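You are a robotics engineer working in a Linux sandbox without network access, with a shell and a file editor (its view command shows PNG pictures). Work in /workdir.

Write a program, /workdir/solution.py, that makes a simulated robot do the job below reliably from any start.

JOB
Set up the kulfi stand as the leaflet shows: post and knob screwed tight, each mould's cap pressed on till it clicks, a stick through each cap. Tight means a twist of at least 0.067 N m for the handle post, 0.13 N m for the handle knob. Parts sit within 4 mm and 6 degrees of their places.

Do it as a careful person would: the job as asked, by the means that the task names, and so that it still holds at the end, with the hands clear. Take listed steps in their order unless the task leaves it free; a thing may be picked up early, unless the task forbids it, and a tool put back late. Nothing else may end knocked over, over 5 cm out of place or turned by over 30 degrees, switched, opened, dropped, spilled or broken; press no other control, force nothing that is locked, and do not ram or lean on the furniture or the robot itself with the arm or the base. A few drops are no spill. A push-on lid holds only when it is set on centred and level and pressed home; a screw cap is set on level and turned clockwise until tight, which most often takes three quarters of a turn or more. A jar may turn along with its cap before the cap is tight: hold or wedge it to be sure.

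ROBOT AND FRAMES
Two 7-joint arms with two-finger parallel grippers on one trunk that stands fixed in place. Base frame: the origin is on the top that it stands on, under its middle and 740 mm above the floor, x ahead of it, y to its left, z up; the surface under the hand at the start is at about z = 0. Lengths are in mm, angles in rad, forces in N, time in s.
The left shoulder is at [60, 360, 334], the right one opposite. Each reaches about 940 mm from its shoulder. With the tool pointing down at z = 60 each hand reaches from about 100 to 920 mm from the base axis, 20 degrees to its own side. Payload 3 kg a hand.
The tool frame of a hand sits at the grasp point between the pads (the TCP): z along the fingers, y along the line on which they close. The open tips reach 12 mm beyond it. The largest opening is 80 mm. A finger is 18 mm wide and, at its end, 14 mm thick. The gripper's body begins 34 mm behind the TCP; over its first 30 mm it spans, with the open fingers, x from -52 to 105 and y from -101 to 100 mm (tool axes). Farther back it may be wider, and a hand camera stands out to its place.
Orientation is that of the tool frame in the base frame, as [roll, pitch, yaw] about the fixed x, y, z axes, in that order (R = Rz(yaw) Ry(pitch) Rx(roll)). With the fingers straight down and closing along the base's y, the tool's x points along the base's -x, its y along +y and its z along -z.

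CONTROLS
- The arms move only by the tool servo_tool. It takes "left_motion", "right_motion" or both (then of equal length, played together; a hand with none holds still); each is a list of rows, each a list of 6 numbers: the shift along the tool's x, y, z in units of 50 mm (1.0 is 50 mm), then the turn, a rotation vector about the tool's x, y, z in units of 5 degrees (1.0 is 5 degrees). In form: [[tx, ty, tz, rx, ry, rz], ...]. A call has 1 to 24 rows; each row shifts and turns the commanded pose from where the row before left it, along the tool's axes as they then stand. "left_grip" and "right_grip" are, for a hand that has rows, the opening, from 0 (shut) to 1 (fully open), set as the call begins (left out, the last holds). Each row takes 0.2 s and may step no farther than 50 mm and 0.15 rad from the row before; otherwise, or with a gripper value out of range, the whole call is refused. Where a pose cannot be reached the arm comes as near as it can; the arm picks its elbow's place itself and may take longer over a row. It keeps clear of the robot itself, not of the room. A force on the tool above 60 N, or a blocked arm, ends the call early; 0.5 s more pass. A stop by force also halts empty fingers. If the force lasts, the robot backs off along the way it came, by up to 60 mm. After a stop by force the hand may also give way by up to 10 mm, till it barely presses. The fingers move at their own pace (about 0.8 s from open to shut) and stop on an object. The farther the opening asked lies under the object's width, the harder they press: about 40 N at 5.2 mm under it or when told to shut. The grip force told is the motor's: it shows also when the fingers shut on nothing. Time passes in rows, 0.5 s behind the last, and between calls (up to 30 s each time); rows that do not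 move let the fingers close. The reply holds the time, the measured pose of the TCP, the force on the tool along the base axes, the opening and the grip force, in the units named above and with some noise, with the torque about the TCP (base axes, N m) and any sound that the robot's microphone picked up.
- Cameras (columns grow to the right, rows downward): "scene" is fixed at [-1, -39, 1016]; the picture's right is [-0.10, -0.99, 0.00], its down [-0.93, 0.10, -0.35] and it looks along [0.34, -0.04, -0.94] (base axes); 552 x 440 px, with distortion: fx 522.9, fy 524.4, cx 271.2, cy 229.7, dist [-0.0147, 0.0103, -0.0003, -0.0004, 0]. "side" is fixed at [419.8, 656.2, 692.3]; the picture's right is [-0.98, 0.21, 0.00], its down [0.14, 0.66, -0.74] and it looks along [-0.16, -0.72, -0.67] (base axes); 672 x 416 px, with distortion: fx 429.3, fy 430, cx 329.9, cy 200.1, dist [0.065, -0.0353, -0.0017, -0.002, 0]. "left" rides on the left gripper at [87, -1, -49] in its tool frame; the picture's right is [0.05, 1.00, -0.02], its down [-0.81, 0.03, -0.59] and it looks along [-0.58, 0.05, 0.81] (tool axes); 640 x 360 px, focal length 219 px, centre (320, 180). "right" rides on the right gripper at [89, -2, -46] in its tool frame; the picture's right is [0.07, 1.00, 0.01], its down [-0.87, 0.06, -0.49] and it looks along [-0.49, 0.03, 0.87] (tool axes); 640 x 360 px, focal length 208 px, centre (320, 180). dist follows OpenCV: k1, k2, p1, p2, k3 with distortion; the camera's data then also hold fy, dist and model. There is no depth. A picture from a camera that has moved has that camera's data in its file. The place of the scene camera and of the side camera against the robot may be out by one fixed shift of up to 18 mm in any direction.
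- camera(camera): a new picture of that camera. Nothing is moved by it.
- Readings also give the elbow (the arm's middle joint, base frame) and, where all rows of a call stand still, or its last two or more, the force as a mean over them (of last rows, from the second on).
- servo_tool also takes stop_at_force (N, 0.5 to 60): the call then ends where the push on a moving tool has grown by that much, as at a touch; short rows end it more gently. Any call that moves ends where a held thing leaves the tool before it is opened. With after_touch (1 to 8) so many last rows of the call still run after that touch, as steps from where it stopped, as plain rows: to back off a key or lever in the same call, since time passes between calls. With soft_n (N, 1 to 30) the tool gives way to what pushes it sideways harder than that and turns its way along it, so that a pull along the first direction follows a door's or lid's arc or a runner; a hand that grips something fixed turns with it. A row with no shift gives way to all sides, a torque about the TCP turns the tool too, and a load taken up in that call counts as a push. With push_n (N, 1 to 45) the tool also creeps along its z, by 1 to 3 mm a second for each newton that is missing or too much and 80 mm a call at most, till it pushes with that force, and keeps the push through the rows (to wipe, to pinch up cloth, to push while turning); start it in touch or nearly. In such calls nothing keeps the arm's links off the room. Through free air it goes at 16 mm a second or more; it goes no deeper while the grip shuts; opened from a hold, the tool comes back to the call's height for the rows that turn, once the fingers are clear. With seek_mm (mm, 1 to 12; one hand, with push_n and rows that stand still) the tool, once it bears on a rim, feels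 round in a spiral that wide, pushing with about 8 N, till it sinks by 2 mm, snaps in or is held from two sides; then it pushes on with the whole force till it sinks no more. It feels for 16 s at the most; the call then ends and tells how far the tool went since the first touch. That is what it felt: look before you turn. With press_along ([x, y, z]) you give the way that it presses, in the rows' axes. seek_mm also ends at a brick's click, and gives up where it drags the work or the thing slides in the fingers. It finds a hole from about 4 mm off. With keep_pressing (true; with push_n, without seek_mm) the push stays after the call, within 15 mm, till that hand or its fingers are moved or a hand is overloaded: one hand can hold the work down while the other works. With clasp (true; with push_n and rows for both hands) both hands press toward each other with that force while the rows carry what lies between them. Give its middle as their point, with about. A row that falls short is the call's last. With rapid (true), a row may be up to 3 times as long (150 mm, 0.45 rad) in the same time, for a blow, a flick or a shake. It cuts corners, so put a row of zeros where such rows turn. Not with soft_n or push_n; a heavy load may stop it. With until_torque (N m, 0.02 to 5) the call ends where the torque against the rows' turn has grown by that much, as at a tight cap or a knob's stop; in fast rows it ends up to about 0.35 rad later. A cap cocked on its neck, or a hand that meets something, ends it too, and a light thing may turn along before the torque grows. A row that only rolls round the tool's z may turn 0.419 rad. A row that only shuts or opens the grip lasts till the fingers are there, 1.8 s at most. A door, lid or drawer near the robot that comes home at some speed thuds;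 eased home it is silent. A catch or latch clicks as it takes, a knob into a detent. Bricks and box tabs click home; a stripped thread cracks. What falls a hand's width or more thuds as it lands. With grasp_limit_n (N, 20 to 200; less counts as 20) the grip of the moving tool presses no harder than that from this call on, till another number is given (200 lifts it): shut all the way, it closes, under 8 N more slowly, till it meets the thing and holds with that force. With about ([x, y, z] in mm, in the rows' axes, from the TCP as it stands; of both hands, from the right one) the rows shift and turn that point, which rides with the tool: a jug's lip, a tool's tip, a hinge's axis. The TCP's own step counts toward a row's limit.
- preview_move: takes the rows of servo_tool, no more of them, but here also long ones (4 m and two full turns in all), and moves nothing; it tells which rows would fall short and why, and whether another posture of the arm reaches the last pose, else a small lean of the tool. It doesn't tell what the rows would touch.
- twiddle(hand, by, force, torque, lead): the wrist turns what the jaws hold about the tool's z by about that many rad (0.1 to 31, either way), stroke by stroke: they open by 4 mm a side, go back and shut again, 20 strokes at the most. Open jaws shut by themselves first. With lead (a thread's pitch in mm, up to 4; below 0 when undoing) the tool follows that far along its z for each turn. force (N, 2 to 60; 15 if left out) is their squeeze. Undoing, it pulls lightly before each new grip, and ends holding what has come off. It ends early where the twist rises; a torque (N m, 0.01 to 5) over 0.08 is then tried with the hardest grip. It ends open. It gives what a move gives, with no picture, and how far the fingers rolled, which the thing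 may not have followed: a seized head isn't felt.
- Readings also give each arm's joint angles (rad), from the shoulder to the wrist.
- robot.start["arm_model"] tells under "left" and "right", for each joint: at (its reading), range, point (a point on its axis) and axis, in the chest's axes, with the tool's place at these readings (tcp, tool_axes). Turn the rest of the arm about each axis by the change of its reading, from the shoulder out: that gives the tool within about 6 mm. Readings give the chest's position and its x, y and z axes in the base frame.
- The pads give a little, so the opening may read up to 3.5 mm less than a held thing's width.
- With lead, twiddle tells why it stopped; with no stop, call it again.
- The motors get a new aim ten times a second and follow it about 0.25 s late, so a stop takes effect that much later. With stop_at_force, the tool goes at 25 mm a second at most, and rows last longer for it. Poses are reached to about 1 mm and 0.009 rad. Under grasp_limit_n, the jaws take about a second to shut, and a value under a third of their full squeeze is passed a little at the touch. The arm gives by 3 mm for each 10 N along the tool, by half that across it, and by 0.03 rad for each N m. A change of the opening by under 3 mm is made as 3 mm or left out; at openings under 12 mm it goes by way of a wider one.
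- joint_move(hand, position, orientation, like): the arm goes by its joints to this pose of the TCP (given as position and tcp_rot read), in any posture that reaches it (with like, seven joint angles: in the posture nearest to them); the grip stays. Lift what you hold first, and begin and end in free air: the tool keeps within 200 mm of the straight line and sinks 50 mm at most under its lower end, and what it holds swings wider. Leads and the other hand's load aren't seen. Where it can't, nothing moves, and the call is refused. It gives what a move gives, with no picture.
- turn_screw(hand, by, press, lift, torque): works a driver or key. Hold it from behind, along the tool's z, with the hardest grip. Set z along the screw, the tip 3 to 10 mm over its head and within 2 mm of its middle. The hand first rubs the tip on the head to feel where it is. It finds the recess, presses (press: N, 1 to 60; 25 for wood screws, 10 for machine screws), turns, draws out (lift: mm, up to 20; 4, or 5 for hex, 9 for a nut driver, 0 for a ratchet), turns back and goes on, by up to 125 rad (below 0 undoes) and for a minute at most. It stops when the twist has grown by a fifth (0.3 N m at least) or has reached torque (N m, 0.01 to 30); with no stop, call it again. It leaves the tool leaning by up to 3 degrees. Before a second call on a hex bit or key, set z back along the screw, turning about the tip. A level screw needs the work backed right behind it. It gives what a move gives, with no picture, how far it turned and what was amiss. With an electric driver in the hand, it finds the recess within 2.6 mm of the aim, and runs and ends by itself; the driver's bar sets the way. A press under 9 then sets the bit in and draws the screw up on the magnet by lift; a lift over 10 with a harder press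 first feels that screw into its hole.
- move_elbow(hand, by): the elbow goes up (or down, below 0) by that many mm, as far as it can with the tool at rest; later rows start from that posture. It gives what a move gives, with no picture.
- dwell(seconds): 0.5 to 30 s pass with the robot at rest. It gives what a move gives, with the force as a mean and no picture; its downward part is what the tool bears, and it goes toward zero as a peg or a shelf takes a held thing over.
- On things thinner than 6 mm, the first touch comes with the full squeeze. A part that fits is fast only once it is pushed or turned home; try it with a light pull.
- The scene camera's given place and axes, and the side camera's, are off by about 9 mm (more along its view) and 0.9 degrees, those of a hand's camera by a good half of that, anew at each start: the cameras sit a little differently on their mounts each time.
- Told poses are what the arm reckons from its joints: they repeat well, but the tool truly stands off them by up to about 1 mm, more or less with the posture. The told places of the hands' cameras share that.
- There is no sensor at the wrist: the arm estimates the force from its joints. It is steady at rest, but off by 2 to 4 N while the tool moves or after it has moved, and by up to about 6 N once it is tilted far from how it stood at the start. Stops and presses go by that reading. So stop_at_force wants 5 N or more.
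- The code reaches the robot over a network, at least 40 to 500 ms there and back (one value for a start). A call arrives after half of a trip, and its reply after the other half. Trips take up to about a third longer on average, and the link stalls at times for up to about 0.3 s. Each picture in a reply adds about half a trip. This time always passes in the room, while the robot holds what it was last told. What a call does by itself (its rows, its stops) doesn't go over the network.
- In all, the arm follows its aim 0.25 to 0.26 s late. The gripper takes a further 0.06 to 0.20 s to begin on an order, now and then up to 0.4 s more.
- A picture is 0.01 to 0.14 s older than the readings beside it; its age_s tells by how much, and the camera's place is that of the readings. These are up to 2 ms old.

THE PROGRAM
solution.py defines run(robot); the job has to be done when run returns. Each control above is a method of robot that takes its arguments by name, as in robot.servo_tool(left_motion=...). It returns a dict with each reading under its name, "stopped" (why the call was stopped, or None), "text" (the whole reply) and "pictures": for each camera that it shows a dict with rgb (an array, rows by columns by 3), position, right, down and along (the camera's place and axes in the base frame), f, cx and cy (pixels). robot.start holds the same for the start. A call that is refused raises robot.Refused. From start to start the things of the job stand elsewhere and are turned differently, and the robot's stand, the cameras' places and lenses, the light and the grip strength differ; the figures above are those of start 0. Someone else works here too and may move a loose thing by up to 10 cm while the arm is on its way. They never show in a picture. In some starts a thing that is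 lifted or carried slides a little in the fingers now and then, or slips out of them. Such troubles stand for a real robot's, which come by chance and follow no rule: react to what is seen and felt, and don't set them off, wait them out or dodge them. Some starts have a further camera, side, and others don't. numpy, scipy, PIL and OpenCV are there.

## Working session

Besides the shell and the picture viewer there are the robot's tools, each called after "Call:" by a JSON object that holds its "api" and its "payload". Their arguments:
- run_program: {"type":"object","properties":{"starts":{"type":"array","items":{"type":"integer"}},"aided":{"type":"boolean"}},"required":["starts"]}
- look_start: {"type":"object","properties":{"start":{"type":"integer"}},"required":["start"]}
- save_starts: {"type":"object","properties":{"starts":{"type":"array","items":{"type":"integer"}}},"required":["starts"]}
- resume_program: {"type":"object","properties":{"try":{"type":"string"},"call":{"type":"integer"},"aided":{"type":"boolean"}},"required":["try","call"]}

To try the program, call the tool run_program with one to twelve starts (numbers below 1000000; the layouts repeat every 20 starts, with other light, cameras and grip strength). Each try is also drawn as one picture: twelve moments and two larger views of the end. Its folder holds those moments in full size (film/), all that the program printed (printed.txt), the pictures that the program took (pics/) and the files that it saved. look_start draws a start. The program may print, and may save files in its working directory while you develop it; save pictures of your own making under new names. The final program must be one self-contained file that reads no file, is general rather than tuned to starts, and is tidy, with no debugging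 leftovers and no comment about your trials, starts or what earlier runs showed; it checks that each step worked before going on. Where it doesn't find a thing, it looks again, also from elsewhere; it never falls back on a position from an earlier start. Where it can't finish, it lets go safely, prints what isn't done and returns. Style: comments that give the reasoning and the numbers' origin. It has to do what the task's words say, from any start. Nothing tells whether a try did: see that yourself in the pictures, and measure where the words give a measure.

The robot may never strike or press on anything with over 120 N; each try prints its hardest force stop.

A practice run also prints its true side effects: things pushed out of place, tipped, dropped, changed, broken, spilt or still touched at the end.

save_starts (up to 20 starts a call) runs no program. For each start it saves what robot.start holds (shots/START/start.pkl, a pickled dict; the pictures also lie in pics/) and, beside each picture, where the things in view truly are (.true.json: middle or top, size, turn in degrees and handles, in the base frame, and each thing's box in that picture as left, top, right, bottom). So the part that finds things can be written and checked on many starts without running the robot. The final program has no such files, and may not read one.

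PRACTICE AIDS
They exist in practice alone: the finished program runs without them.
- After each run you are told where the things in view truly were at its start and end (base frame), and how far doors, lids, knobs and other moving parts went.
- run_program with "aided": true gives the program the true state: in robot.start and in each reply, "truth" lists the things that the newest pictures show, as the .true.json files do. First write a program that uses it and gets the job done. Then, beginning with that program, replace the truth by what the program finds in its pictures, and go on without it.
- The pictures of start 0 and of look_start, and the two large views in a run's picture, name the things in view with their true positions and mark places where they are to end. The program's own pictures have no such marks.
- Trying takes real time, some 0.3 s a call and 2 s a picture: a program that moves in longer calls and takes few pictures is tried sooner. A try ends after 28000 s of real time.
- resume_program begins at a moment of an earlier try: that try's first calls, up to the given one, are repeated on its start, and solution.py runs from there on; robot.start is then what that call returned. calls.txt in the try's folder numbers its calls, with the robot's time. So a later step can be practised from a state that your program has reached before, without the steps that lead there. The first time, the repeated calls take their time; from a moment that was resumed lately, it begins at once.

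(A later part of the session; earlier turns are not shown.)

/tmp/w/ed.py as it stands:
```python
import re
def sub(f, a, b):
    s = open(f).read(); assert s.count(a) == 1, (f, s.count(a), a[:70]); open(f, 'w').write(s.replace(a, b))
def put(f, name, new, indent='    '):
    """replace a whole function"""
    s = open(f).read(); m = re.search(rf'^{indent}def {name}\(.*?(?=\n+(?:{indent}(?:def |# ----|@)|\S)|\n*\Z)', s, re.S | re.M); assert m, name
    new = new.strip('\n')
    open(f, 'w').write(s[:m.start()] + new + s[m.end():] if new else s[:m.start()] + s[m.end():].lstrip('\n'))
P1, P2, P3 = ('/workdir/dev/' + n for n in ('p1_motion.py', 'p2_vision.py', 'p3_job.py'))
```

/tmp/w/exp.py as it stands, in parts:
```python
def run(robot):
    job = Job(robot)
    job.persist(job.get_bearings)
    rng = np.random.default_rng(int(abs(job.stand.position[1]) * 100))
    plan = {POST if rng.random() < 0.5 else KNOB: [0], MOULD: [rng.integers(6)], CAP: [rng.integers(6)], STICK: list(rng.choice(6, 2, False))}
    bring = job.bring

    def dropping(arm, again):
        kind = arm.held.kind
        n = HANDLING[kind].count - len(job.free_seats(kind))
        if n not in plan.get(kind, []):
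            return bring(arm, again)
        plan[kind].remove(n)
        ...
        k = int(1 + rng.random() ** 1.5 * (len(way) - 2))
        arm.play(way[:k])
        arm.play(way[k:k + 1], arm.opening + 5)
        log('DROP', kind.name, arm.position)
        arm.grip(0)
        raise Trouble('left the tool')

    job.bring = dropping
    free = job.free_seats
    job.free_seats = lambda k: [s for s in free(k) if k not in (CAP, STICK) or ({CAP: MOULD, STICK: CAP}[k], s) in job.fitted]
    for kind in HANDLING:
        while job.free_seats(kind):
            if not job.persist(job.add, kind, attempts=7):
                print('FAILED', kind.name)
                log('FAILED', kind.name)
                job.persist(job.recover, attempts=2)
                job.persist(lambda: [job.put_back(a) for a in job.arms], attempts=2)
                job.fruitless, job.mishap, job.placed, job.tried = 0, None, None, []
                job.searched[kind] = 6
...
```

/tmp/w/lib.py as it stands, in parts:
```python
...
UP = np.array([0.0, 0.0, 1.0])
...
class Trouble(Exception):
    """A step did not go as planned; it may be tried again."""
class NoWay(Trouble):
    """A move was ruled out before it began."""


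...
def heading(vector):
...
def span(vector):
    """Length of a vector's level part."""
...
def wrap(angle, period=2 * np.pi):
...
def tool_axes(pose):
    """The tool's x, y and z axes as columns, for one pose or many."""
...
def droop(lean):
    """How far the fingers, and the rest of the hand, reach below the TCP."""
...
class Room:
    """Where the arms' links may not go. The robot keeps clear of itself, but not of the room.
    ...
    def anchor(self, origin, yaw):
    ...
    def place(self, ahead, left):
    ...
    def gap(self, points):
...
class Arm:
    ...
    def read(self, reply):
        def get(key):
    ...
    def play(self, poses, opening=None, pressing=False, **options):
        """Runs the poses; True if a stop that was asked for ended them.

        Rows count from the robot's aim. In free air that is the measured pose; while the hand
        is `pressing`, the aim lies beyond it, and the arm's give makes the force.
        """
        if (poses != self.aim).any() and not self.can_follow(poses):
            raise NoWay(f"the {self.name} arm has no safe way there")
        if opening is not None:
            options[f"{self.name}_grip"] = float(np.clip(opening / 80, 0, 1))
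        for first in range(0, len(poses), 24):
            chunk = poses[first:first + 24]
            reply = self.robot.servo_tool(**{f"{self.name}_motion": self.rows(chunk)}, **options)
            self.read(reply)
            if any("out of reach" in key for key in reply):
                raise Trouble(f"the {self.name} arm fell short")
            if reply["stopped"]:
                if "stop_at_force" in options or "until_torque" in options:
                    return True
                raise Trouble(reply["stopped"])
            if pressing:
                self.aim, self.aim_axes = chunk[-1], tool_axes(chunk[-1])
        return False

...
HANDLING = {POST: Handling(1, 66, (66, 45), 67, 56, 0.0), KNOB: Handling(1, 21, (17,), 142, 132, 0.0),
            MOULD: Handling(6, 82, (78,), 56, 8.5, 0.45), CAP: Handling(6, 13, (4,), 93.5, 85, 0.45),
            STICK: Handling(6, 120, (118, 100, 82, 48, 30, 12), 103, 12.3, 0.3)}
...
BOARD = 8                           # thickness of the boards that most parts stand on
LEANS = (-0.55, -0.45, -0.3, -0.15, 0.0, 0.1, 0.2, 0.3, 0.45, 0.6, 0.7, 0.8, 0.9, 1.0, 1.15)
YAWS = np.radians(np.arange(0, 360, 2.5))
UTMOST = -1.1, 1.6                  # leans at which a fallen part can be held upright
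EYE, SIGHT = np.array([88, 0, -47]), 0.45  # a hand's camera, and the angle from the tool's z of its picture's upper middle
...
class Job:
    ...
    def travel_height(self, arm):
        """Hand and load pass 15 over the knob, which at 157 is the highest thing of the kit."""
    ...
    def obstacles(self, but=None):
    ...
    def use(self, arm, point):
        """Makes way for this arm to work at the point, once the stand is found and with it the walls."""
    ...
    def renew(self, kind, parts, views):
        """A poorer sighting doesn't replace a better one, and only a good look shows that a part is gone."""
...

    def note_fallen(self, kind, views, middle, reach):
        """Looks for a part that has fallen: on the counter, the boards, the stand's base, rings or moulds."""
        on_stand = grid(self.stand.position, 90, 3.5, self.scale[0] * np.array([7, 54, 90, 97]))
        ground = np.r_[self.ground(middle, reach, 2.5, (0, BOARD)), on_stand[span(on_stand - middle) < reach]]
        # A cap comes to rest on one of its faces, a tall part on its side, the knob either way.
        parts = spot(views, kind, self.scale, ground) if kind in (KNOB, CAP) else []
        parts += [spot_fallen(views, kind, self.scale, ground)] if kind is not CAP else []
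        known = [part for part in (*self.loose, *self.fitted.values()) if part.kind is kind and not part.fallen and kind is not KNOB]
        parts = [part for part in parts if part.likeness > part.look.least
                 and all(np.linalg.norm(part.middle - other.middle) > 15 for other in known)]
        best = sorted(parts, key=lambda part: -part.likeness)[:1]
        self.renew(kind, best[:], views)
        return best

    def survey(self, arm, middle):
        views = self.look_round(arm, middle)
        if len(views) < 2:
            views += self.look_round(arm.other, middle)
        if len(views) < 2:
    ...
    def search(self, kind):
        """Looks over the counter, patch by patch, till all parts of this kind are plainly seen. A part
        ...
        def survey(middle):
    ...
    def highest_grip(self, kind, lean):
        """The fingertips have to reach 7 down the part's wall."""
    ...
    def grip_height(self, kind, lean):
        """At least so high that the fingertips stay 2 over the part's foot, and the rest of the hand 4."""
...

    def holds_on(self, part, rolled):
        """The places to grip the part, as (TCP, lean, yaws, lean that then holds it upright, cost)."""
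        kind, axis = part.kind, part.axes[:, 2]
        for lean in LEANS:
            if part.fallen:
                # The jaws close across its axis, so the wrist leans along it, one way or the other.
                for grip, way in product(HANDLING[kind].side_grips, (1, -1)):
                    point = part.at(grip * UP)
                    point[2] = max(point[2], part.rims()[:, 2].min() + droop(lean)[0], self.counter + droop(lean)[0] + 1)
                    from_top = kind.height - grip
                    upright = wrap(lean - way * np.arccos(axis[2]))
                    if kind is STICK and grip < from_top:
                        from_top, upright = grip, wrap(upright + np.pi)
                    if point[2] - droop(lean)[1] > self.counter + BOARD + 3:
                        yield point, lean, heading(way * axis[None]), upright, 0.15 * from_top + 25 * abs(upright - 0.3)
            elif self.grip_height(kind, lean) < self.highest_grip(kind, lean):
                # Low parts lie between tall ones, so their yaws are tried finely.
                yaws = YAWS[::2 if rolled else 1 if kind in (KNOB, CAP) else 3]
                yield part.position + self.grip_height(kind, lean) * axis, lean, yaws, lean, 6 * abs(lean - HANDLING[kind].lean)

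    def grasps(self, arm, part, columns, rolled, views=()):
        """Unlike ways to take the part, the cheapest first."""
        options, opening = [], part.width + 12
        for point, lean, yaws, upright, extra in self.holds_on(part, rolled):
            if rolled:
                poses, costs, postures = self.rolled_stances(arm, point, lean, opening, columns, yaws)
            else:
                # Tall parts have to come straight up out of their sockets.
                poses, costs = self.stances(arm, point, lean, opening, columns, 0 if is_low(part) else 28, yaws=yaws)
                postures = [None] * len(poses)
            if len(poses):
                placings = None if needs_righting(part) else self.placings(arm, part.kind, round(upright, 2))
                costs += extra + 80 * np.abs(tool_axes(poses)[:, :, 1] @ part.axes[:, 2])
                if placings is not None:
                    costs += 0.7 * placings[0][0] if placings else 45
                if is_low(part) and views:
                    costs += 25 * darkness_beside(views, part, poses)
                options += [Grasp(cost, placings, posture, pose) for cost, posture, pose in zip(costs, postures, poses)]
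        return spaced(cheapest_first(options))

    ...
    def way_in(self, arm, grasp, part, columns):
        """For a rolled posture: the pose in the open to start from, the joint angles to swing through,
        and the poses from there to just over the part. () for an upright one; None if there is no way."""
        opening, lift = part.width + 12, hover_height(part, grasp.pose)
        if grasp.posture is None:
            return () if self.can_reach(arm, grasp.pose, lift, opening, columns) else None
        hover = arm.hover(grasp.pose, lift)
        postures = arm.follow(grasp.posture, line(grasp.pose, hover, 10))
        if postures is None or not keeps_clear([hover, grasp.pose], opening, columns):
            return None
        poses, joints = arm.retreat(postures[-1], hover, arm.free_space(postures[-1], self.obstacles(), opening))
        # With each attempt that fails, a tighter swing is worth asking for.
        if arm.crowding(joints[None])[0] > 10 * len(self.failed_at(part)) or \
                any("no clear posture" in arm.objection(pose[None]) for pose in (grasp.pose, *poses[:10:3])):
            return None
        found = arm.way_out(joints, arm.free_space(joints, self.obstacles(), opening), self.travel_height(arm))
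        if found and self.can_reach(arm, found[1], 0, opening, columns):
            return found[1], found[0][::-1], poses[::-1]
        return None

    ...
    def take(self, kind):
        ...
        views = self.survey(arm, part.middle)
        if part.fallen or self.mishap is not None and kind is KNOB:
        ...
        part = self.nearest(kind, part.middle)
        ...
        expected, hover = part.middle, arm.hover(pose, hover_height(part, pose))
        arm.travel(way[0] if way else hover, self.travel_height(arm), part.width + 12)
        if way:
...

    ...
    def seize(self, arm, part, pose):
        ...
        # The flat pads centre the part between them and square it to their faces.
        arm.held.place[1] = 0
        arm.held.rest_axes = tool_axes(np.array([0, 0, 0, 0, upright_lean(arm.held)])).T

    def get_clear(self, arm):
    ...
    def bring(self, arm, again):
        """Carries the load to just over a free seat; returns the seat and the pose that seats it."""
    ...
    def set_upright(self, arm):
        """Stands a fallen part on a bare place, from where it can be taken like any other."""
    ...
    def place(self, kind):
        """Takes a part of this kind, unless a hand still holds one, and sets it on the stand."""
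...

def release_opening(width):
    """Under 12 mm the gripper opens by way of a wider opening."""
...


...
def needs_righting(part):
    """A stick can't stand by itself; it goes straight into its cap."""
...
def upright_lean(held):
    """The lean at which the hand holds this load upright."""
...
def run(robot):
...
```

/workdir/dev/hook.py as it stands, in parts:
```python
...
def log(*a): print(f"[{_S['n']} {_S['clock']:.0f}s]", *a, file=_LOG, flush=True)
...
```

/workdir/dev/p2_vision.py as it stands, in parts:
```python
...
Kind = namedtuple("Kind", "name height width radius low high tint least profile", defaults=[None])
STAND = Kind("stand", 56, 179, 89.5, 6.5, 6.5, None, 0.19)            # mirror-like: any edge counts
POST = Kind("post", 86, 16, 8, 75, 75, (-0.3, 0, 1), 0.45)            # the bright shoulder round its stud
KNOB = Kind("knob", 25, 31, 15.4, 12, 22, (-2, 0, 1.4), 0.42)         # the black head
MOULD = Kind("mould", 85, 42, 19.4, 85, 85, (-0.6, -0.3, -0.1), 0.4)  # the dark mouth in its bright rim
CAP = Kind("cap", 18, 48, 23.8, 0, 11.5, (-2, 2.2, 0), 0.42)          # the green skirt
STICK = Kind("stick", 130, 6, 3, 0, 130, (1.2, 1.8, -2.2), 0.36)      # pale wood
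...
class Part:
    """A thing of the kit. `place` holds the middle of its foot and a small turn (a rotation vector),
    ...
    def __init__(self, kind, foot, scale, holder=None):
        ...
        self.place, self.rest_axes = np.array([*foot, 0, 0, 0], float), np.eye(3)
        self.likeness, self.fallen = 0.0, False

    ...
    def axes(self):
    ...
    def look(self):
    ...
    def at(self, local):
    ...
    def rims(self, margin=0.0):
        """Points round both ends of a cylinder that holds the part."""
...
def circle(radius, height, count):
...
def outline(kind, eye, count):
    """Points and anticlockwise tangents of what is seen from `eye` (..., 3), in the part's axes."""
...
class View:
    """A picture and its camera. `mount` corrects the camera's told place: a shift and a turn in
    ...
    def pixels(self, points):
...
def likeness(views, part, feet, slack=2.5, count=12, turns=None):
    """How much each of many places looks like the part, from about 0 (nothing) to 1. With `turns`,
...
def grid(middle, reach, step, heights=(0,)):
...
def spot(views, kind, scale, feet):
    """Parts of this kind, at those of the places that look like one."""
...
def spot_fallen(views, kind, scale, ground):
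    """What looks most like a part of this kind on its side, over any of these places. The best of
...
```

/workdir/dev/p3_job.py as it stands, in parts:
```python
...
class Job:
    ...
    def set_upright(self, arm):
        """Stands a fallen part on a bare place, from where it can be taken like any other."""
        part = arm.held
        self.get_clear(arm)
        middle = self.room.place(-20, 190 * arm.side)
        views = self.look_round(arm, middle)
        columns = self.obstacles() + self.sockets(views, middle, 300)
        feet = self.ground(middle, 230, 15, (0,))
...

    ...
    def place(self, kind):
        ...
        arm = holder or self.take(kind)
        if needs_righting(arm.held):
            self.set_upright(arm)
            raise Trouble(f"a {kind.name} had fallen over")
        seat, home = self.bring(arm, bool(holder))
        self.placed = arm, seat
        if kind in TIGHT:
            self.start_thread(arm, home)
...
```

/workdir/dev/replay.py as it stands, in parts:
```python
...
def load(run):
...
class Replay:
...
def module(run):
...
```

```bash
cd /workdir/runs; python3 ../dev/calls.py 044_start26 938 943 | cut -c1-160;  python3 ../dev/calls.py 044_start26 1000 1021 | cut -c1-160; python3 ../dev/calls.py 044_start26 1118 1126 | cut -c1-160; python3 - <<'EOF'
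import pickle
r=pickle.load(open('044_start26/rec.pkl','rb'))
r=[x for x in r if not isinstance(x[2],str)]
print(r[1209][2]['text'][:900])
print(r[1209][2]['right_position'], r[1209][2]['right_elbow'], r[1209][2]['left_elbow'])
EOF
```

```text
938 camera 1002_right.png
939 servo r 2 p [524.8, -166.6, 32.9] F [0.2, 0.3, 4.0] o 56.8 0.1  
940 servo r 2 p [524.3, -167.9, 33.2] F [-0.1, 0.6, 2.2] o 56.8 0.0  
941 servo r 5 orce=7.00 p [523.8, -168.1, 33.1] F [0.6, 1.1, 1.6] o 56.8 0.0 STOP 
942 servo r 5 orce=7.00 p [524.4, -167.8, 33.0] F [1.1, 0.9, 2.2] o 56.8 0.1 STOP 
943 servo r 3 p [524.1, -167.9, 33.2] F [1.0, 0.9, 1.3] o 56.8 0.0  
1000 servo l 11 grip=0.71 p [524.0, -166.6, 32.9] F [0.7, -0.7, 0.4] o 56.6 0.1  
1001 camera 1065_left.png
1002 servo l 2 p [524.2, -167.2, 33.8] F [-1.0, 0.4, -0.6] o 56.6 0.0  
1003 servo l 2 p [524.2, -168.0, 32.9] F [0.2, 0.8, 0.7] o 56.6 0.1  
1004 servo l 2 p [524.6, -166.4, 33.8] F [0.2, -0.6, -0.2] o 56.6 0.1  
1005 servo l 6 orce=7.00 p [524.3, -167.5, 10.1] F [-1.1, 1.3, 2.8] o 56.6 0.2  
1006 servo l 1 grip=0.00 p [523.6, -168.0, 10.1] F [-0.4, -0.2, 4.1] o 44.3 65.6  
1007 servo l 2 p [524.2, -167.0, 32.4] F [-0.2, -1.1, 0.4] o 44.3 65.0  
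1008 servo l 6 p [523.8, -166.6, 179.2] F [0.3, -0.4, 0.5] o 44.3 64.8  
1009 preview 
1010 preview 
1011 servo l 24 p [379.2, 141.9, 180.1] F [0.9, -1.1, 0.0] o 44.3 64.8  
1012 servo l 6 p [341.2, 184.5, 158.2] F [0.1, 1.0, 1.1] o 44.3 65.2  
1013 camera 1078_left.png
1014 servo l 4 p [340.8, 186.1, 105.2] F [0.7, 0.8, 1.0] o 44.3 64.2  
1015 camera 1080_left.png
1016 servo l 2 p [341.9, 185.7, 100.3] F [-0.9, 0.6, 1.3] o 44.3 65.1  
1017 servo l 2 p [341.3, 186.6, 99.5] F [-0.9, 0.9, 0.5] o 44.3 64.4  
1018 servo l 2 p [341.9, 185.7, 99.3] F [-0.2, -0.4, 0.2] o 44.3 64.8  
1019 servo l 13 orce=7.00 p [341.6, 185.6, 93.4] F [0.0, -0.8, 1.7] o 44.3 65.2 STOP 
1020 servo l 12 orce=7.00 p [341.0, 185.6, 93.0] F [0.0, -0.3, 1.1] o 44.3 64.8 STOP 
1021 servo l 3 p [341.8, 185.9, 93.4] F [-1.3, -0.5, 2.2] o 44.3 65.2  
1118 joint l 0 p [333.2, 197.0, 154.1] F [0.2, 0.5, 0.8] o 44.2 63.9  
1119 camera 1186_left.png
1120 servo l 4 p [332.8, 196.3, 104.3] F [-0.2, 0.8, 1.8] o 44.2 63.9  
1121 camera 1188_left.png
1122 servo l 2 p [333.1, 196.0, 98.4] F [-0.9, -0.1, 1.1] o 44.2 64.1  
1123 servo l 2 p [334.0, 196.6, 98.6] F [-0.5, -0.5, 0.7] o 44.2 63.9  
1124 servo l 2 p [332.8, 196.0, 98.4] F [-0.5, 0.4, 0.1] o 44.2 64.2  
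1125 servo l 14 orce=7.00 p [334.4, 196.6, 94.7] F [1.1, -1.3, 2.4] o 44.2 64.0 STOP 
1126 servo l 13 orce=7.00 p [333.7, 196.3, 94.7] F [1.3, -1.1, 1.3] o 44.2 63.8 STOP 
clock: 1815.7
left_position: [453.0, -107.6, 222.7]
left_tcp_rot: [-3.138, -0.302, 2.225]
left_ft_force: [0.1, 1.7, 1.7]
left_torque: [-0.08, -0.08, -0.06]
left_opening: 5.6
left_finger_force: 65.1
left_joint angles: [0.833, 0.476, 0.051, 1.646, -0.031, 1.323, -0.024]
left_elbow: [204.0, 196.2, 577.1]
left hand out of reach, approached as far as the arm can: row 3 (row 3: the arm would meet the other arm; short by 19.0 mm and 0.0 rad)
right_position: [638.3, -242.7, 300.2]
right_tcp_rot: [-3.14, -0.199, -2.941]
right_ft_force: [-0.2, 0.1, 1.1]
right_torque: [-0.12, -0.04, 0.12]
right_opening: 79.7
right_finger_force: 0.0
right_joint angles: [0.185, 0.271, 0.017, 1.759, -0.005, 1.311, 0.003]
right_elbow: [220.8, -328.0, 617.1]
left joints allow a turn about the tool's z of: [1.745, -2.269]
chest position: [0.1, 0.1, 334.2]
chest axes: [[1.0, 0.0, 0.0], [0.0, 1.0, 0.0], [0.0, 0.0, 1.0]]
[638.3, -242.7, 300.2] [220.8, -328.0, 617.1] [204.0, 196.2, 577.1]
```

```bash
cd /workdir; P=runs/044_start26/pics; python3 dev/mont.py v/a.png 2 1.2 $P/1002_right.png $P/1065_left.png $P/1080_left.png $P/1188_left.png
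```

```text
(no output)
```

View /workdir/v/a.png

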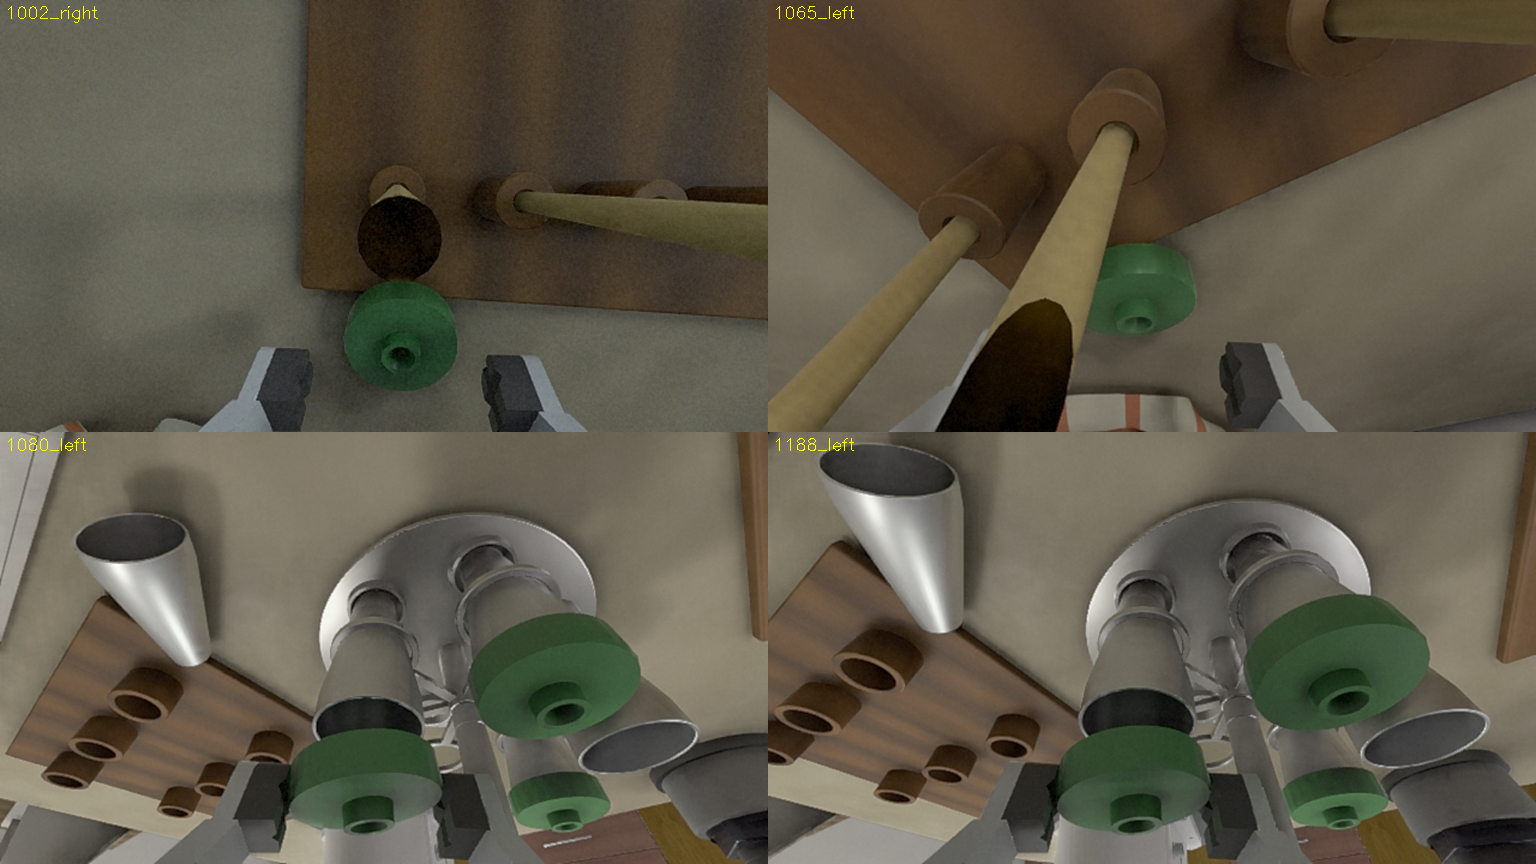

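```bash
cd /workdir/runs; python3 - <<'EOF'
import pickle,glob,re,numpy as np
np.set_printoptions(precision=0,suppress=True,linewidth=200)
for f in sorted(glob.glob('0[34]*/rec.pkl')):
    if f.startswith('044'): continue
    try: r=[x for x in pickle.load(open(f,'rb')) if not isinstance(x[2],str)]
    except Exception as e: continue
    for i,x in enumerate(r):
        if 'left the tool' in str(x[2].get('stopped')):
            h='left' if 'left_motion' in x[1] or x[1].get('hand')=='left' else 'right'
            j=max(k for k in range(i) if r[k][1].get(h+'_grip')==0)
            p=open(f.replace('rec.pkl','printed.txt')).read().strip().split('\n')
            print(f[:13],i,h,'at',np.array(x[2][h+'_position']),'taken',np.array(r[j][2][h+'_position']),'open %.0f'%r[j][2][h+'_opening'],'|',p[-1][:60])
EOF
ls -d 0[34]* | cut -c1-3 | uniq -c | tr '\n' ' '
```

```text
035_start51/r 180 left at [298.  99. 234.] taken [240. 310.  69.] open 16 | Not done: post, knob, mould 1, mould 2, mould 3, mould 4, mo
035_start57/r 854 right at [ 328. -223.  193.] taken [ 266. -312.   17.] open 49 | Not done: stick 6
035_start57/r 1029 right at [ 352. -112.  300.] taken [ 453. -280.  125.] open 6 | Not done: stick 6
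036_start61/r 700 left at [483. -73. 106.] taken [484. -73.  78.] open 44 | Setback: stopped in row 3 (left hand): the held thing left t
036_start62/r 431 left at [332. 303. 265.] taken [333. 302.  92.] open 42 | Not done: mould 5, mould 6, cap 1, cap 2, cap 3, cap 4, cap 
036_start65/r 442 left at [348. 299. 118.] taken [348. 299.  90.] open 41 | Not done: stick 4, stick 5, stick 6
042_start25/r 338 left at [461. 170. 269.] taken [464. 268.  89.] open 42 | Setback: no cap was found that a hand can get at
043_start149/ 579 left at [322. 242. 257.] taken [322. 242.  87.] open 40 | Setback: the right hand can't get at a cap that way
043_start150/ 1059 right at [ 419. -161.  309.] taken [ 447. -228.  127.] open 6 | Not done: stick 6
      1 030       6 031      12 032      12 035      12 036       3 037       3 038       3 039       1 040       1 041       6 042      12 043       6 044 
```

```bash
cd /workdir; cat dev/replay.py; python3 dev/calls.py runs/044_start20 120 131 | grep camera; python3 dev/calls.py runs/044_start24 180 191 | grep camera;  python3 dev/calls.py runs/044_start22 128 138 | grep camera; python3 dev/calls.py runs/044_start26 704 715 | grep camera; grep "survey" runs/044_start20/log.txt | sed -n 3,6p | cut -c1-200
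```

```text
"""Feeds a recorded run's replies back to a program, or lists its pictures."""
import pickle, glob, numpy as np, cv2, types, importlib.util
def folder(run): return sorted(glob.glob(f'/workdir/runs/*{run}'))[-1]
def load(run):
    D = folder(run); rec = pickle.load(open(D + '/rec.pkl', 'rb'))
    files = sorted((f for f in glob.glob(D + '/pics/*.png') if not f.split('/')[-1].startswith('000_')), key=lambda f: int(f.split('/')[-1].split('_')[0]))
    it = iter(files)
    for name, k, d in rec[1:]:
        if name == 'camera': d['file'] = next(it, None)
    return rec
def fill(d):
    if 'file' in d: return dict(d, pictures={c: dict(p, rgb=cv2.imread(d['file'])[..., ::-1].copy()) for c, p in d['pictures'].items()})
    return d
class Stop(BaseException): pass
class Replay:
    class Refused(Exception): pass
    def __init__(s, run, until=1e9): s.rec = load(run); s.start = s.rec[0][2]; s.i = 0; s.n = 0; s.until = until
    def __getattr__(s, name):
        def call(**k):
            if s.n >= s.until: raise Stop()
            s.i += 1; nm, kk, d = s.rec[s.i]; assert nm == name, (s.i, nm, name)
            if isinstance(d, str): raise s.Refused(d)
            s.n += 1
            return fill(d)
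        return call
def module(run):
    src = open(folder(run) + '/solution.py').read().split("\n_HOOKS = ")[0]; M = types.ModuleType('old'); exec(compile(src, 'old', 'exec'), M.__dict__); return M
def state(run, until):
    M = module(run); j = M.Job(Replay(run, until))
    try: j.assemble()
    except Stop: pass
    return M, j
def views(M, run, a, b, mounts):
    """Views of calls a..b, made by module M."""
    rec = load(run); r = types.SimpleNamespace(start=rec[0][2]); arms = {h: M.Arm(r, h, M.Room()) for h in ('left', 'right')}; out = []; n = 0
    for name, k, d in rec[1:]:
        if isinstance(d, str): continue
        n += 1
        for h, arm in arms.items():
            if h + '_joint angles' in d: arm.read(d)
        if name == 'camera' and a <= n <= b and k['camera'] in arms:
            arm = arms[k['camera']]; arm.mount = mounts[arm.name]; r.camera = lambda camera, d=d: fill(d)
            v = arm.view(); v.n = n; v.truth = d.get('truth'); v.pose = arm.pose; v.arm = arm.name; out.append(v)
    return out
[102 152s] < survey left [253.18 176.96  47.  ] = 3 post (253,177,7:0.92) | knob (98,234,-0:0.68) | mould (320,325,7:0.99) (384,246,8:0.99) (384,182,8:0.98) (460,16,0:0.97) (458,138,8:0.96) (458,328,8
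[130 182s] < survey left [287.  80.   0.] = 3 post (289,82,-0:0.46) | knob (98,234,-0:0.68) | mould (320,325,7:0.99) (383,246,8:0.99) (384,182,8:0.99) (458,138,8:0.98) (460,16,1:0.95) (458,328,8:0.93)
[139 194s] < survey left [259.93  33.57  43.  ] = 3 post (289,82,-0:0.51) | knob (98,234,-0:0.68) | mould (320,325,7:0.99) (383,246,8:0.99) (384,183,8:0.99) (458,328,8:0.93) (458,139,8:0.93) (461,16,-
[148 206s] < survey left [409.84  38.8   43.  ] = 3 post (289,82,-0:0.50) | knob (98,234,-0:0.68) | mould (458,138,8:0.99) (320,325,7:0.99) (383,246,8:0.99) (384,183,8:0.99) (460,16,1:0.98) (458,328,8Traceback (most recent call last):
  File "/workdir/dev/calls.py", line 5, in <module>
    for name,k,d in replay.load(run)[1:]:
                    ~~~~~~~~~~~^^^^^
  File "/workdir/dev/replay.py", line 5, in load
    D = folder(run); rec = pickle.load(open(D + '/rec.pkl', 'rb'))
  File "/workdir/dev/replay.py", line 3, in folder
    def folder(run): return sorted(glob.glob(f'/workdir/runs/*{run}'))[-1]
                            ~~~~~~~~~~~~~~~~~~~~~~~~~~~~~~~~~~~~~~~~~~^^^^
IndexError: list index out of range
Traceback (most recent call last):
  File "/workdir/dev/calls.py", line 5, in <module>
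    for name,k,d in replay.load(run)[1:]:
                    ~~~~~~~~~~~^^^^^
  File "/workdir/dev/replay.py", line 5, in load
    D = folder(run); rec = pickle.load(open(D + '/rec.pkl', 'rb'))
  File "/workdir/dev/replay.py", line 3, in folder
    def folder(run): return sorted(glob.glob(f'/workdir/runs/*{run}'))[-1]
                            ~~~~~~~~~~~~~~~~~~~~~~~~~~~~~~~~~~~~~~~~~~^^^^
IndexError: list index out of range
Traceback (most recent call last):
  File "/workdir/dev/calls.py", line 5, in <module>
    for name,k,d in replay.load(run)[1:]:
                    ~~~~~~~~~~~^^^^^
  File "/workdir/dev/replay.py", line 5, in load
    D = folder(run); rec = pickle.load(open(D + '/rec.pkl', 'rb'))
  File "/workdir/dev/replay.py", line 3, in folder
    def folder(run): return sorted(glob.glob(f'/workdir/runs/*{run}'))[-1]
                            ~~~~~~~~~~~~~~~~~~~~~~~~~~~~~~~~~~~~~~~~~~^^^^
IndexError: list index out of range
Traceback (most recent call last):
  File "/workdir/dev/calls.py", line 5, in <module>
    for name,k,d in replay.load(run)[1:]:
                    ~~~~~~~~~~~^^^^^
  File "/workdir/dev/replay.py", line 5, in load
    D = folder(run); rec = pickle.load(open(D + '/rec.pkl', 'rb'))
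  File "/workdir/dev/replay.py", line 3, in folder
    def folder(run): return sorted(glob.glob(f'/workdir/runs/*{run}'))[-1]
                            ~~~~~~~~~~~~~~~~~~~~~~~~~~~~~~~~~~~~~~~~~~^^^^
IndexError: list index out of range
```

```bash
cd /tmp/w; cat > st.py <<'EOF'
"""state of an experiment run at a call (cached), as a Job of the current lib"""
import sys,pickle,os; sys.path[:0]=['/workdir/dev','/tmp/w']
import numpy as np, cv2, replay, lib as M, types
np.set_printoptions(precision=2,suppress=True,linewidth=200)
def state(run,until):
    f=f'/tmp/w/st_{run}_{until}.pkl'
    if not os.path.exists(f):
        O=replay.module(run); O.log=lambda *a:None; jobs=[]; init=O.Job.__init__
        def keep(s,r): init(s,r); jobs.append(s)
        O.Job.__init__=keep; last=[]; lr=O.Job.look_round
        def look_round(s,*a,**k): last[:]=[lr(s,*a,**k)]; return last[0]
        O.Job.look_round=look_round
        try: O.run(replay.Replay(run,until))
        except replay.Stop: pass
        j=jobs[0]; P=lambda p:(p.kind.name,p.place,p.rest_axes,p.likeness,p.fallen)
        pickle.dump(dict(stand=j.stand.place,scale=j.scale,room=j.room.__dict__,loose=[P(p) for p in j.loose],fitted={(k.name,s):P(p) for (k,s),p in j.fitted.items()},
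            arms=[({k:getattr(a,k) for k in 'joints opening position axes pose aim aim_axes mount source'.split()},a.held and P(a.held)) for a in j.arms],working=j.working.name,
            views=[v.__dict__ for v in last[0]],start=j.robot.start),open(f,'wb'))
    d=pickle.load(open(f,'rb')); K={k.name:k for k in M.HANDLING}
    r=types.SimpleNamespace(start=d['start'],preview_move=lambda **k:{'text':''},Refused=KeyError); j=M.Job(r)
    j.stand.place[:]=d['stand']; j.scale[:]=d['scale']; j.room.__dict__.update(d['room']); j.stand.likeness=1
    def mk(p,holder=None):
        q=M.Part(K[p[0]],p[1][:3],j.scale,holder); q.place[:],q.rest_axes,q.likeness,q.fallen=p[1:]; return q
    j.loose=[mk(p) for p in d['loose']]; j.fitted={(K[k],s):mk(p,j.stand) for (k,s),p in d['fitted'].items()}
    for a,(s,h) in zip(j.arms,d['arms']): a.__dict__.update(s); a.held=h and mk(h,a)
    j.working=getattr(j,d['working']); j.views=[]
    for s in d['views']: v=M.View.__new__(M.View); v.__dict__.update(s); j.views.append(v)
    return j
def img(v): return np.ascontiguousarray(np.nan_to_num(v.colours-15).clip(0,255).astype(np.uint8)[...,::-1])
def crops(views,point,half=60,size=260,parts=()):
    out=[]
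    for v in views:
        c=np.round(v.pixels(np.array(point,float))).astype(int).clip(0,[640,360]); k=size/2/half
        im=cv2.resize(cv2.copyMakeBorder(img(v),half,half,half,half,0)[c[1]:c[1]+2*half,c[0]:c[0]+2*half],(size,size),interpolation=cv2.INTER_CUBIC)
        for p in parts:
            for q in v.pixels(p.at(M.outline(p.look,(v.eye-p.position)@p.axes/p.scale,30)[0])): cv2.circle(im,tuple(np.round((q-c+half+.5)*k).astype(int)),1,(0,0,255),-1)
        out.append(im)
    return np.hstack(out)
EOF
cat > a.py <<'EOF'
from st import *
j=state('044_start20',130); a=crops(j.views,[290,82,40])
cv2.imwrite('/tmp/w/a1.png',a)
EOF
cat > b.py <<'EOF'
from st import *
j=state('044_start24',190); b=crops(j.views,[277,182,49])
cv2.imwrite('/tmp/w/a2.png',b)
EOF
(python3 a.py & python3 b.py; wait) 2>&1 | tail; python3 -c "
import cv2,numpy as np; cv2.imwrite('/workdir/v/a.png',np.hstack([cv2.imread('/tmp/w/a1.png'),cv2.imread('/tmp/w/a2.png')]))"
```

```text
Setback: left the tool
Setback: left the tool
```

View /workdir/v/a.png

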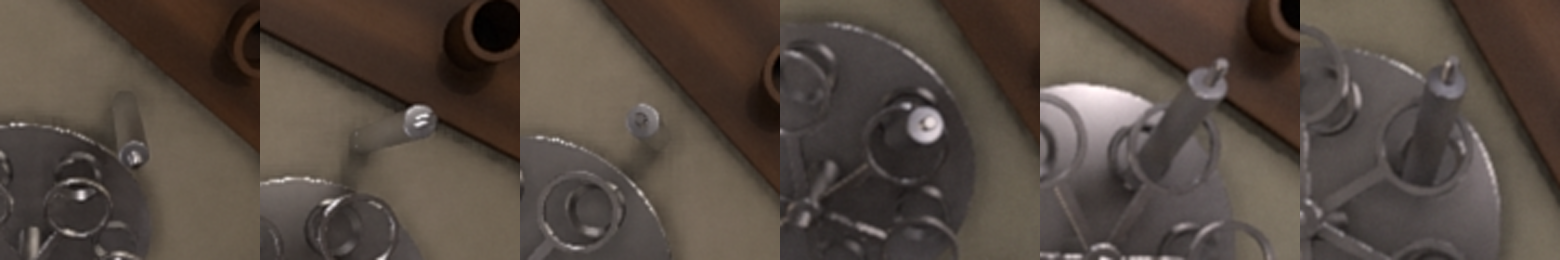

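```bash
cd /tmp/w; cat > pv.py <<'EOF'
from st import *
import re,glob
out=[]
for run in sorted(glob.glob('/workdir/runs/04[34]_*')):
    L=open(run+'/log.txt').read(); run=run.split('/')[-1]
    mounts={m[0]:np.array(m[1].split(),float)/[1,1,1,57,57,57] for m in re.findall(r'< calibrate (\w+) = \[([^\]]*)\]',L)}
    m=re.findall(r'< calibrate \w+ = \[[^\]]*\] \[([^\]]*)\] ([\d.]+)',L)[-1]; stand=np.array(m[0].split(),float); scale=float(m[1])
    yaw=np.radians(float(re.search(r'room (-?\d+)',L)[1]))
    m=re.search(r'\[(\d+) \d+s\] < nearest post \[[^\]]*\] = \[([^\]]*)\]',L); n=int(m[1]); foot=np.array(m[2].split(),float)[:3]
    ns=[(int(x),foot) for x in re.findall(r'\[(\d+) \d+s\] < survey',L) if int(x)<=n][-2:]
    if run=='044_start20': ns+=[(k,np.array([289.5,82,0])) for k in (130,139,148)]
    if run=='044_start24': ns+=[(k,np.array([277,182,6])) for k in (190,200,210)]
    for k,f in ns:
        vs=replay.views(M,run,k-12,k,mounts)[-3:]
        for v in vs: v.colours=v.colours.astype(np.float16); v.truth=None
        out.append(dict(run=run,n=k,foot=f,stand=stand,scale=scale,yaw=yaw,views=[v.__dict__ for v in vs]))
pickle.dump(out,open('posts.pkl','wb')); print(len(out))
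EOF
python3 pv.py; cat > pt.py <<'EOF'
from dd import *
P=pickle.load(open('posts.pkl','rb'))
for tint in eval(sys.argv[1]):
    k=M.POST._replace(tint=tint,least=0.2); T=[];F=[]
    for d in P:
        room=M.Room(); room.anchor(d['stand'][:3]*[1,1,0],d['yaw']); vs=views(d); sc=np.array([d['scale']])
        g=M.grid(np.array([*d['foot'][:2],d['stand'][2]]),230,2.5,(0,8)); g=g[(room.gap(g)>0)]
        near=M.span(g-d['foot'])<14
        t=M.spot(vs,k,sc,g[near]); T.append(max([p.likeness for p in t]+[0]))
        g=g[~near&(M.span(g-d['stand'][:3])>90)]; s=M.likeness(vs,M.Part(k,g[0],sc),g); f=M.spot(vs,k,sc,g[np.argsort(-s)[:6]]); F.append(max([p.likeness for p in f if M.span(p.position-d['foot'])>12]+[0]))
    print(tint); print(' T',(np.array(T)*100).astype(int)); print(' F',np.sort(np.array(F)*100).astype(int)[-12:])
EOF
(python3 pt.py "[(-0.3,0,1),(-1.2,0,1.8)]" > o1.txt & python3 pt.py "[(-2.2,0,2.7),(-1.2,-1,2.8)]" > o2.txt; wait); cat o1.txt o2.txt
```

```text
42
(-0.3, 0, 1)
 T [93 91 91 90 93 93 88 90  0 93  0 87  0 89  0 93  0 91 73 87  0 92 74 93 90 92 46 51 49  0 86 94 93  0 92 48 55  0 92 91 90 95]
 F [27 28 28 28 28 28 28 28 29 31 63 63]
(-1.2, 0, 1.8)
 T [96 96 97 97 95 97 91 94  0 97  0 94  0 95  0 97  0 96 79 94  0 97 82 97 96 97 61 63 54  0 93 97 97  0 96 54 63 21 96 96 92 97]
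 F [29 29 30 30 30 31 32 33 33 36 67 67]
(-2.2, 0, 2.7)
 T [98 98 98 99 96 98 92 96  0 99  0 97  0 98  0 99  0 98 84 97  0 99 88 98 98 99 73 74 58  0 96 98 99  0 98 59 68 25 98 98 92 99]
 F [35 35 36 37 38 39 40 40 41 41 72 72]
(-1.2, -1, 2.8)
 T [97 97 98 98 96 98 92 95  0 99  0 96  0 97  0 98  0 97 83 96  0 98 87 98 98 98 72 72 58  0 95 98 98  0 98 59 70 23 98 97 92 98]
 F [31 31 32 32 32 33 33 34 35 39 72 73]
```

```bash
cd /tmp/w; cat > e2.py <<'EOF'
from ed import *
sub(P2, 'POST = Kind("post", 86, 16, 8, 75, 75, (-0.3, 0, 1), 0.45)            # the bright shoulder round its stud',
        'POST = Kind("post", 86, 16, 8, 75, 75, (-1.2, -1, 2.8), 0.45)         # the bright shoulder round its stud')
sub(P1, '"""A move was ruled out before it began."""', '"""A move was ruled out, or the arm fell short of it."""')
sub(P1, 'raise Trouble(f"the {self.name} arm fell short")', 'raise NoWay(f"the {self.name} arm fell short")')
put(P3, 'note_fallen', '''
    def note_fallen(self, kind, views, middle, reach):
        """Looks for a part that has fallen: on the counter, the boards, the stand's base, rings or moulds."""
        on_stand = grid(self.stand.position, 90, 3.5, self.scale[0] * np.array([7, 54, 90, 97]))
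        ground = np.r_[self.ground(middle, reach, 2.5, (0, BOARD)), on_stand[span(on_stand - middle) < reach]]
        # A stick never comes to rest on its end, nor a cap on its side.
        parts = spot(views, kind, self.scale, ground) if kind is not STICK else []
        parts += [spot_fallen(views, kind, self.scale, ground)] if kind is not CAP else []
        known = [part for part in (*self.loose, *self.fitted.values()) if part.kind is kind and not part.fallen and kind is not KNOB]
        for part in parts if self.mishap is not None else ():
            # What lies far from where the part was lost is more likely to be something else.
            part.likeness -= span(part.middle - self.mishap) / 3000
        parts = [part for part in parts if part.likeness > part.look.least
                 and all(np.linalg.norm(part.middle - other.middle) > 15 for other in known)]
        best = sorted(parts, key=lambda part: -part.likeness)[:1]
        self.renew(kind, best[:], views)
        return best
''')
put(P3, 'holds_on', '''
    def holds_on(self, part, rolled):
        """The places to grip the part, as (TCP, lean, yaws, lean that then holds it upright, cost)."""
        kind, axis = part.kind, part.axes[:, 2]
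        for lean in LEANS:
            if part.fallen:
                # The wrist leans along its axis, one way or the other; jaws that are askew turn it as they shut.
                for grip, way in product(HANDLING[kind].side_grips, (1, -1)):
                    point = part.at(grip * UP)
                    point[2] = max(point[2], max(part.rims()[:, 2].min(), self.counter) + 3 + droop(lean)[0])
                    from_top = kind.height - grip
                    upright = wrap(lean - way * np.arccos(axis[2]))
                    if kind is STICK and grip < from_top:
                        from_top, upright = grip, wrap(upright + np.pi)
                    if point[2] - droop(lean)[1] > self.counter + BOARD + 3:
                        yield point, lean, heading(way * axis) + ASKEW, upright, 0.15 * from_top + 25 * abs(upright - 0.3)
            elif self.grip_height(kind, lean) < self.highest_grip(kind, lean):
                # Low parts lie between tall ones, so their yaws are tried finely.
                yaws = YAWS[::2 if rolled else 1 if kind in (KNOB, CAP) else 3]
                yield part.position + self.grip_height(kind, lean) * axis, lean, yaws, lean, 6 * abs(lean - HANDLING[kind].lean)
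''')
sub(P3, "UTMOST = -1.1, 1.6 ", "ASKEW = np.linspace(-0.7, 0.7, 7)   # yaws from a fallen part's axis at which it can be gripped\nUTMOST = -1.1, 1.6 ")
sub(P3, "options, opening = [], part.width + 12", "options, opening = [], grasp_opening(part)")
sub(P3, "opening, lift = part.width + 12, hover", "opening, lift = grasp_opening(part), hover")
sub(P3, "self.travel_height(arm), part.width + 12)", "self.travel_height(arm), grasp_opening(part))")
sub(P3, "def release_opening(width):", '''def grasp_opening(part):
    """The jaws pass 6 from each side; round a fallen part they need room to be askew."""
    return min(1.3 * part.width + 23, 80) if part.fallen else part.width + 12


def release_opening(width):''')
sub(P3, """        arm.held.place[1] = 0
        arm.held.rest_axes = tool_axes(np.array([0, 0, 0, 0, upright_lean(arm.held)])).T
""", """        foot, axis = arm.held.place[:3], arm.held.rest_axes[:, 2]
        arm.held.rest_axes = tool_axes(np.array([0, 0, 0, 0, upright_lean(arm.held)])).T
        foot[:] = (foot + foot @ axis * (arm.held.rest_axes[:, 2] - axis)) * [1, 0, 1]
""")
EOF
python3 e2.py; /workdir/dev/build; cat > g.py <<'EOF'
from st import *
import time
for run,n,k in eval(sys.argv[1]):
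    j=state(run,n); part=[p for p in j.loose if p.fallen][0]; t=time.time()
    for arm in j.arms:
        for rolled in (0,1):
            g=j.grasps(arm,part,j.obstacles(but=part),rolled)
            print(run,arm.name,rolled,len(g),g and (round(g[0].cost),g[0].pose,M.heading(part.axes[:,2]).round(2)))
    print(time.time()-t)
EOF
(python3 g.py "[('044_start21',198,0),('044_start22',137,0)]" > o1.txt 2>&1 & python3 g.py "[('044_start26',714,0)]" > o2.txt 2>&1; wait); cat o1.txt o2.txt; cat t7.py | head -30; cat plan.py | head -30
```

```text
1911 /tmp/w/lib.py
Setback: left the tool
044_start21 left 0 0 []
044_start21 left 1 0 []
044_start21 right 0 0 []
044_start21 right 1 0 []
1.1231212615966797
Setback: left the tool
Setback: no post was found that a hand can get at
044_start22 left 0 0 []
044_start22 left 1 0 []
044_start22 right 0 0 []
044_start22 right 1 0 []
1.0596914291381836
Setback: left the tool
Setback: left the tool
Setback: no mould was found that a hand can get at
044_start26 left 0 11 (75, array([426.45, 254.35,  12.83,  -0.27,   0.2 ]), np.float64(-0.74))
044_start26 left 1 24 (91, array([426.45, 254.35,  12.83,  -0.51,   0.2 ]), np.float64(-0.74))
044_start26 right 0 13 (76, array([426.45, 254.35,  12.83,  -0.27,   0.2 ]), np.float64(-0.74))
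044_start26 right 1 19 (91, array([426.45, 254.35,  12.83,  -0.51,   0.2 ]), np.float64(-0.74))
1.2817044258117676
from plan import *
import lib as M
for n in (0,3,6,10,15):
    j=setup(n); j=j[0] if isinstance(j,tuple) else j
    j.loose=[]
    for k in (M.POST,M.KNOB): j.fitted[k,0]=M.Part(k,j.seat_foot(k,0),j.scale,j.stand)
    for k in (M.MOULD,M.CAP,M.STICK):
        for s in range(k is M.STICK,6): j.fitted[k,s]=M.Part(k,j.seat_foot(k,s),j.scale,j.stand)
    for arm in j.arms:
        print(n,arm.name,'dist',round(M.span(j.stand.position-arm.base)),end=' ')
        for lean in (-1.3,-1.1,-0.9,1.1,1.25,1.4,1.57):
            row=''
            for a in range(0,360,30):
                j.stand.place[5]=arm.bearing(j.stand.position)+arm.side*np.radians(a)
                o=j.placings(arm,M.STICK,lean); row+=str(min(9,int(o[0][0]/3))) if o else '.'
            print(lean,row,end=' ')
        print()
import sys, time; sys.path.insert(0,'/workdir/dev')
import numpy as np, lib as M, fake
np.set_printoptions(precision=2, suppress=True, linewidth=200)
K={'kulfi mould':M.MOULD,'kulfi stick':M.STICK,'handle post':M.POST,'handle knob':M.KNOB,'kulfi mould cap':M.CAP}
def setup(n):
    r=fake.Fake(n,M); j=M.Job(r); T=r.start['truth']
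    st=[t for t in T if t['name']=='kulfi stand'][0]; s=st['size'][0]/179
    j.scale[:]=s; j.stand.place[:]=[*st['centre'][:2],st['centre'][2]-33.5*s,0,0,np.radians(st['yaw'])]
    j.room.anchor(j.stand.position*[1,1,0],np.radians(st['yaw']+90))
    j.loose=[M.Part(K[t['name']],np.array(t['centre'])-M.UP*s*K[t['name']].height/2,j.scale) for t in T if t['name'] in K]
    return j
if __name__=='__main__':
  for n in map(int,sys.argv[1:]):
    j=setup(n)
    for kind in (M.POST,M.KNOB):
        ps=[p for p in j.loose if p.kind is kind]
        if not ps: print(n,kind.name,'not in truth'); continue
        p=ps[0]; t=time.time()
        try:
            j.use(j.left); j.look(j.left,p.position); r=j.choose_grasp(j.left,p,[j.left.view()])
        except M.Trouble as e: r=e
        print(n,kind.name,p.position,'r',round(M.span(p.position-j.left.base)),r,round(time.time()-t,1))
        j.loose.remove(p); j.fitted[kind,0]=M.Part(kind,j.seat_foot(kind,0),j.scale,j.stand)
```

```bash
cd /tmp/w; cat > e3.py <<'EOF'
from ed import *
sub(P2, 'Kind("stand", 56, 179', 'Kind("stand", 53, 179')
sub(P2, 'self.likeness, self.fallen = 0.0, False', 'self.likeness, self.fallen, self.misses = 0.0, False, 0')
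sub(P3, '''        """Stands a fallen part on a bare place, from where it can be taken like any other."""
        part = arm.held
        self.get_clear(arm)
        middle = self.room.place(-20, 190 * arm.side)
        views = self.look_round(arm, middle)
''', '''        """Stands a badly held part on a bare place, from where it can be taken like any other."""
        part, middle = arm.held, self.room.place(-20, 190 * arm.side)
        self.get_clear(arm)
        self.search(MOULD)
        self.search(STICK)
        views = self.survey(arm, middle)
        self.use(arm, middle)
''')
sub(P3, '''        if needs_righting(arm.held):
            self.set_upright(arm)
            raise Trouble(f"a {kind.name} had fallen over")
        seat, home = self.bring(arm, bool(holder))
        self.placed = arm, seat
''', '''        if needs_righting(arm.held) or arm.held.misses == 2:
            self.set_upright(arm)
            raise Trouble(f"a {kind.name} has to be taken anew")
        seat, home = self.bring(arm, bool(holder))
        self.placed = arm, seat
        arm.held.misses += 1
''')
EOF
python3 e3.py; python3 - <<'EOF'
s=open('/tmp/w/exp.py').read()
s=s.replace("""    free = job.free_seats
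""","""    free = job.free_seats
    job.wanted = lambda kind: len(free(kind)) - sum(arm.held.kind is kind for arm in job.arms if arm.held)
""").replace("POST if rng.random() < 0.5 else KNOB: [0]","POST if rng.random() < 0.2 else KNOB: [0]")
open('/tmp/w/exp.py','w').write(s)
EOF
/workdir/dev/build; /workdir/dev/bexp
```

```text
1914 /tmp/w/lib.py
```

Call:
{"api": "run_program", "payload": {"starts": [20,27,28,30,31,32], "aided": true}}

```text
start 20: the simulator could not run this start; take another

start 27: the simulator could not run this start; take another

start 28: the simulator could not run this start; take another

start 30: the simulator could not run this start; take another

start 31: the simulator could not run this start; take another

start 32: the simulator could not run this start; take another
```

```bash
df -h /workdir /tmp | cat; free -m; ps aux --sort=-%mem | head -5 | cut -c1-160; du -sh /workdir/runs /tmp/w; ls /workdir/runs | tail -8; python3 -c "compile(open('/workdir/solution.py').read(),'s','exec')"; wc /workdir/solution.py
```

```text
Filesystem      Size  Used Avail Use% Mounted on
/dev/vda        252G  8.2G   73G  11% /
/dev/vda        252G  8.2G   73G  11% /
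               total        used        free      shared  buff/cache   available
Mem:            3983         389        3289          13         578        3594
Swap:              0           0           0
USER       PID %CPU %MEM    VSZ   RSS TTY      STAT START   TIME COMMAND
root         1  0.4  0.3  67184 15172 ?        S<Ll 04:37   4:22 /process_api --firecracker-init --addr 0.0.0.0:2024 --max-ws-buffer-size 32768 --block-local-co
agent      450  0.0  0.1   6324  5332 ?        Ss   04:37   0:00 bash /dev/fd/3
agent    14860  0.0  0.1   7112  4216 ?        R    20:52   0:00 ps aux --sort=-%mem
6.0G	/workdir/runs
469M	/tmp/w
044_start25
044_start26
045_start20
045_start27
045_start28
045_start30
045_start31
045_start32
  2065  13835 112875 /workdir/solution.py
```

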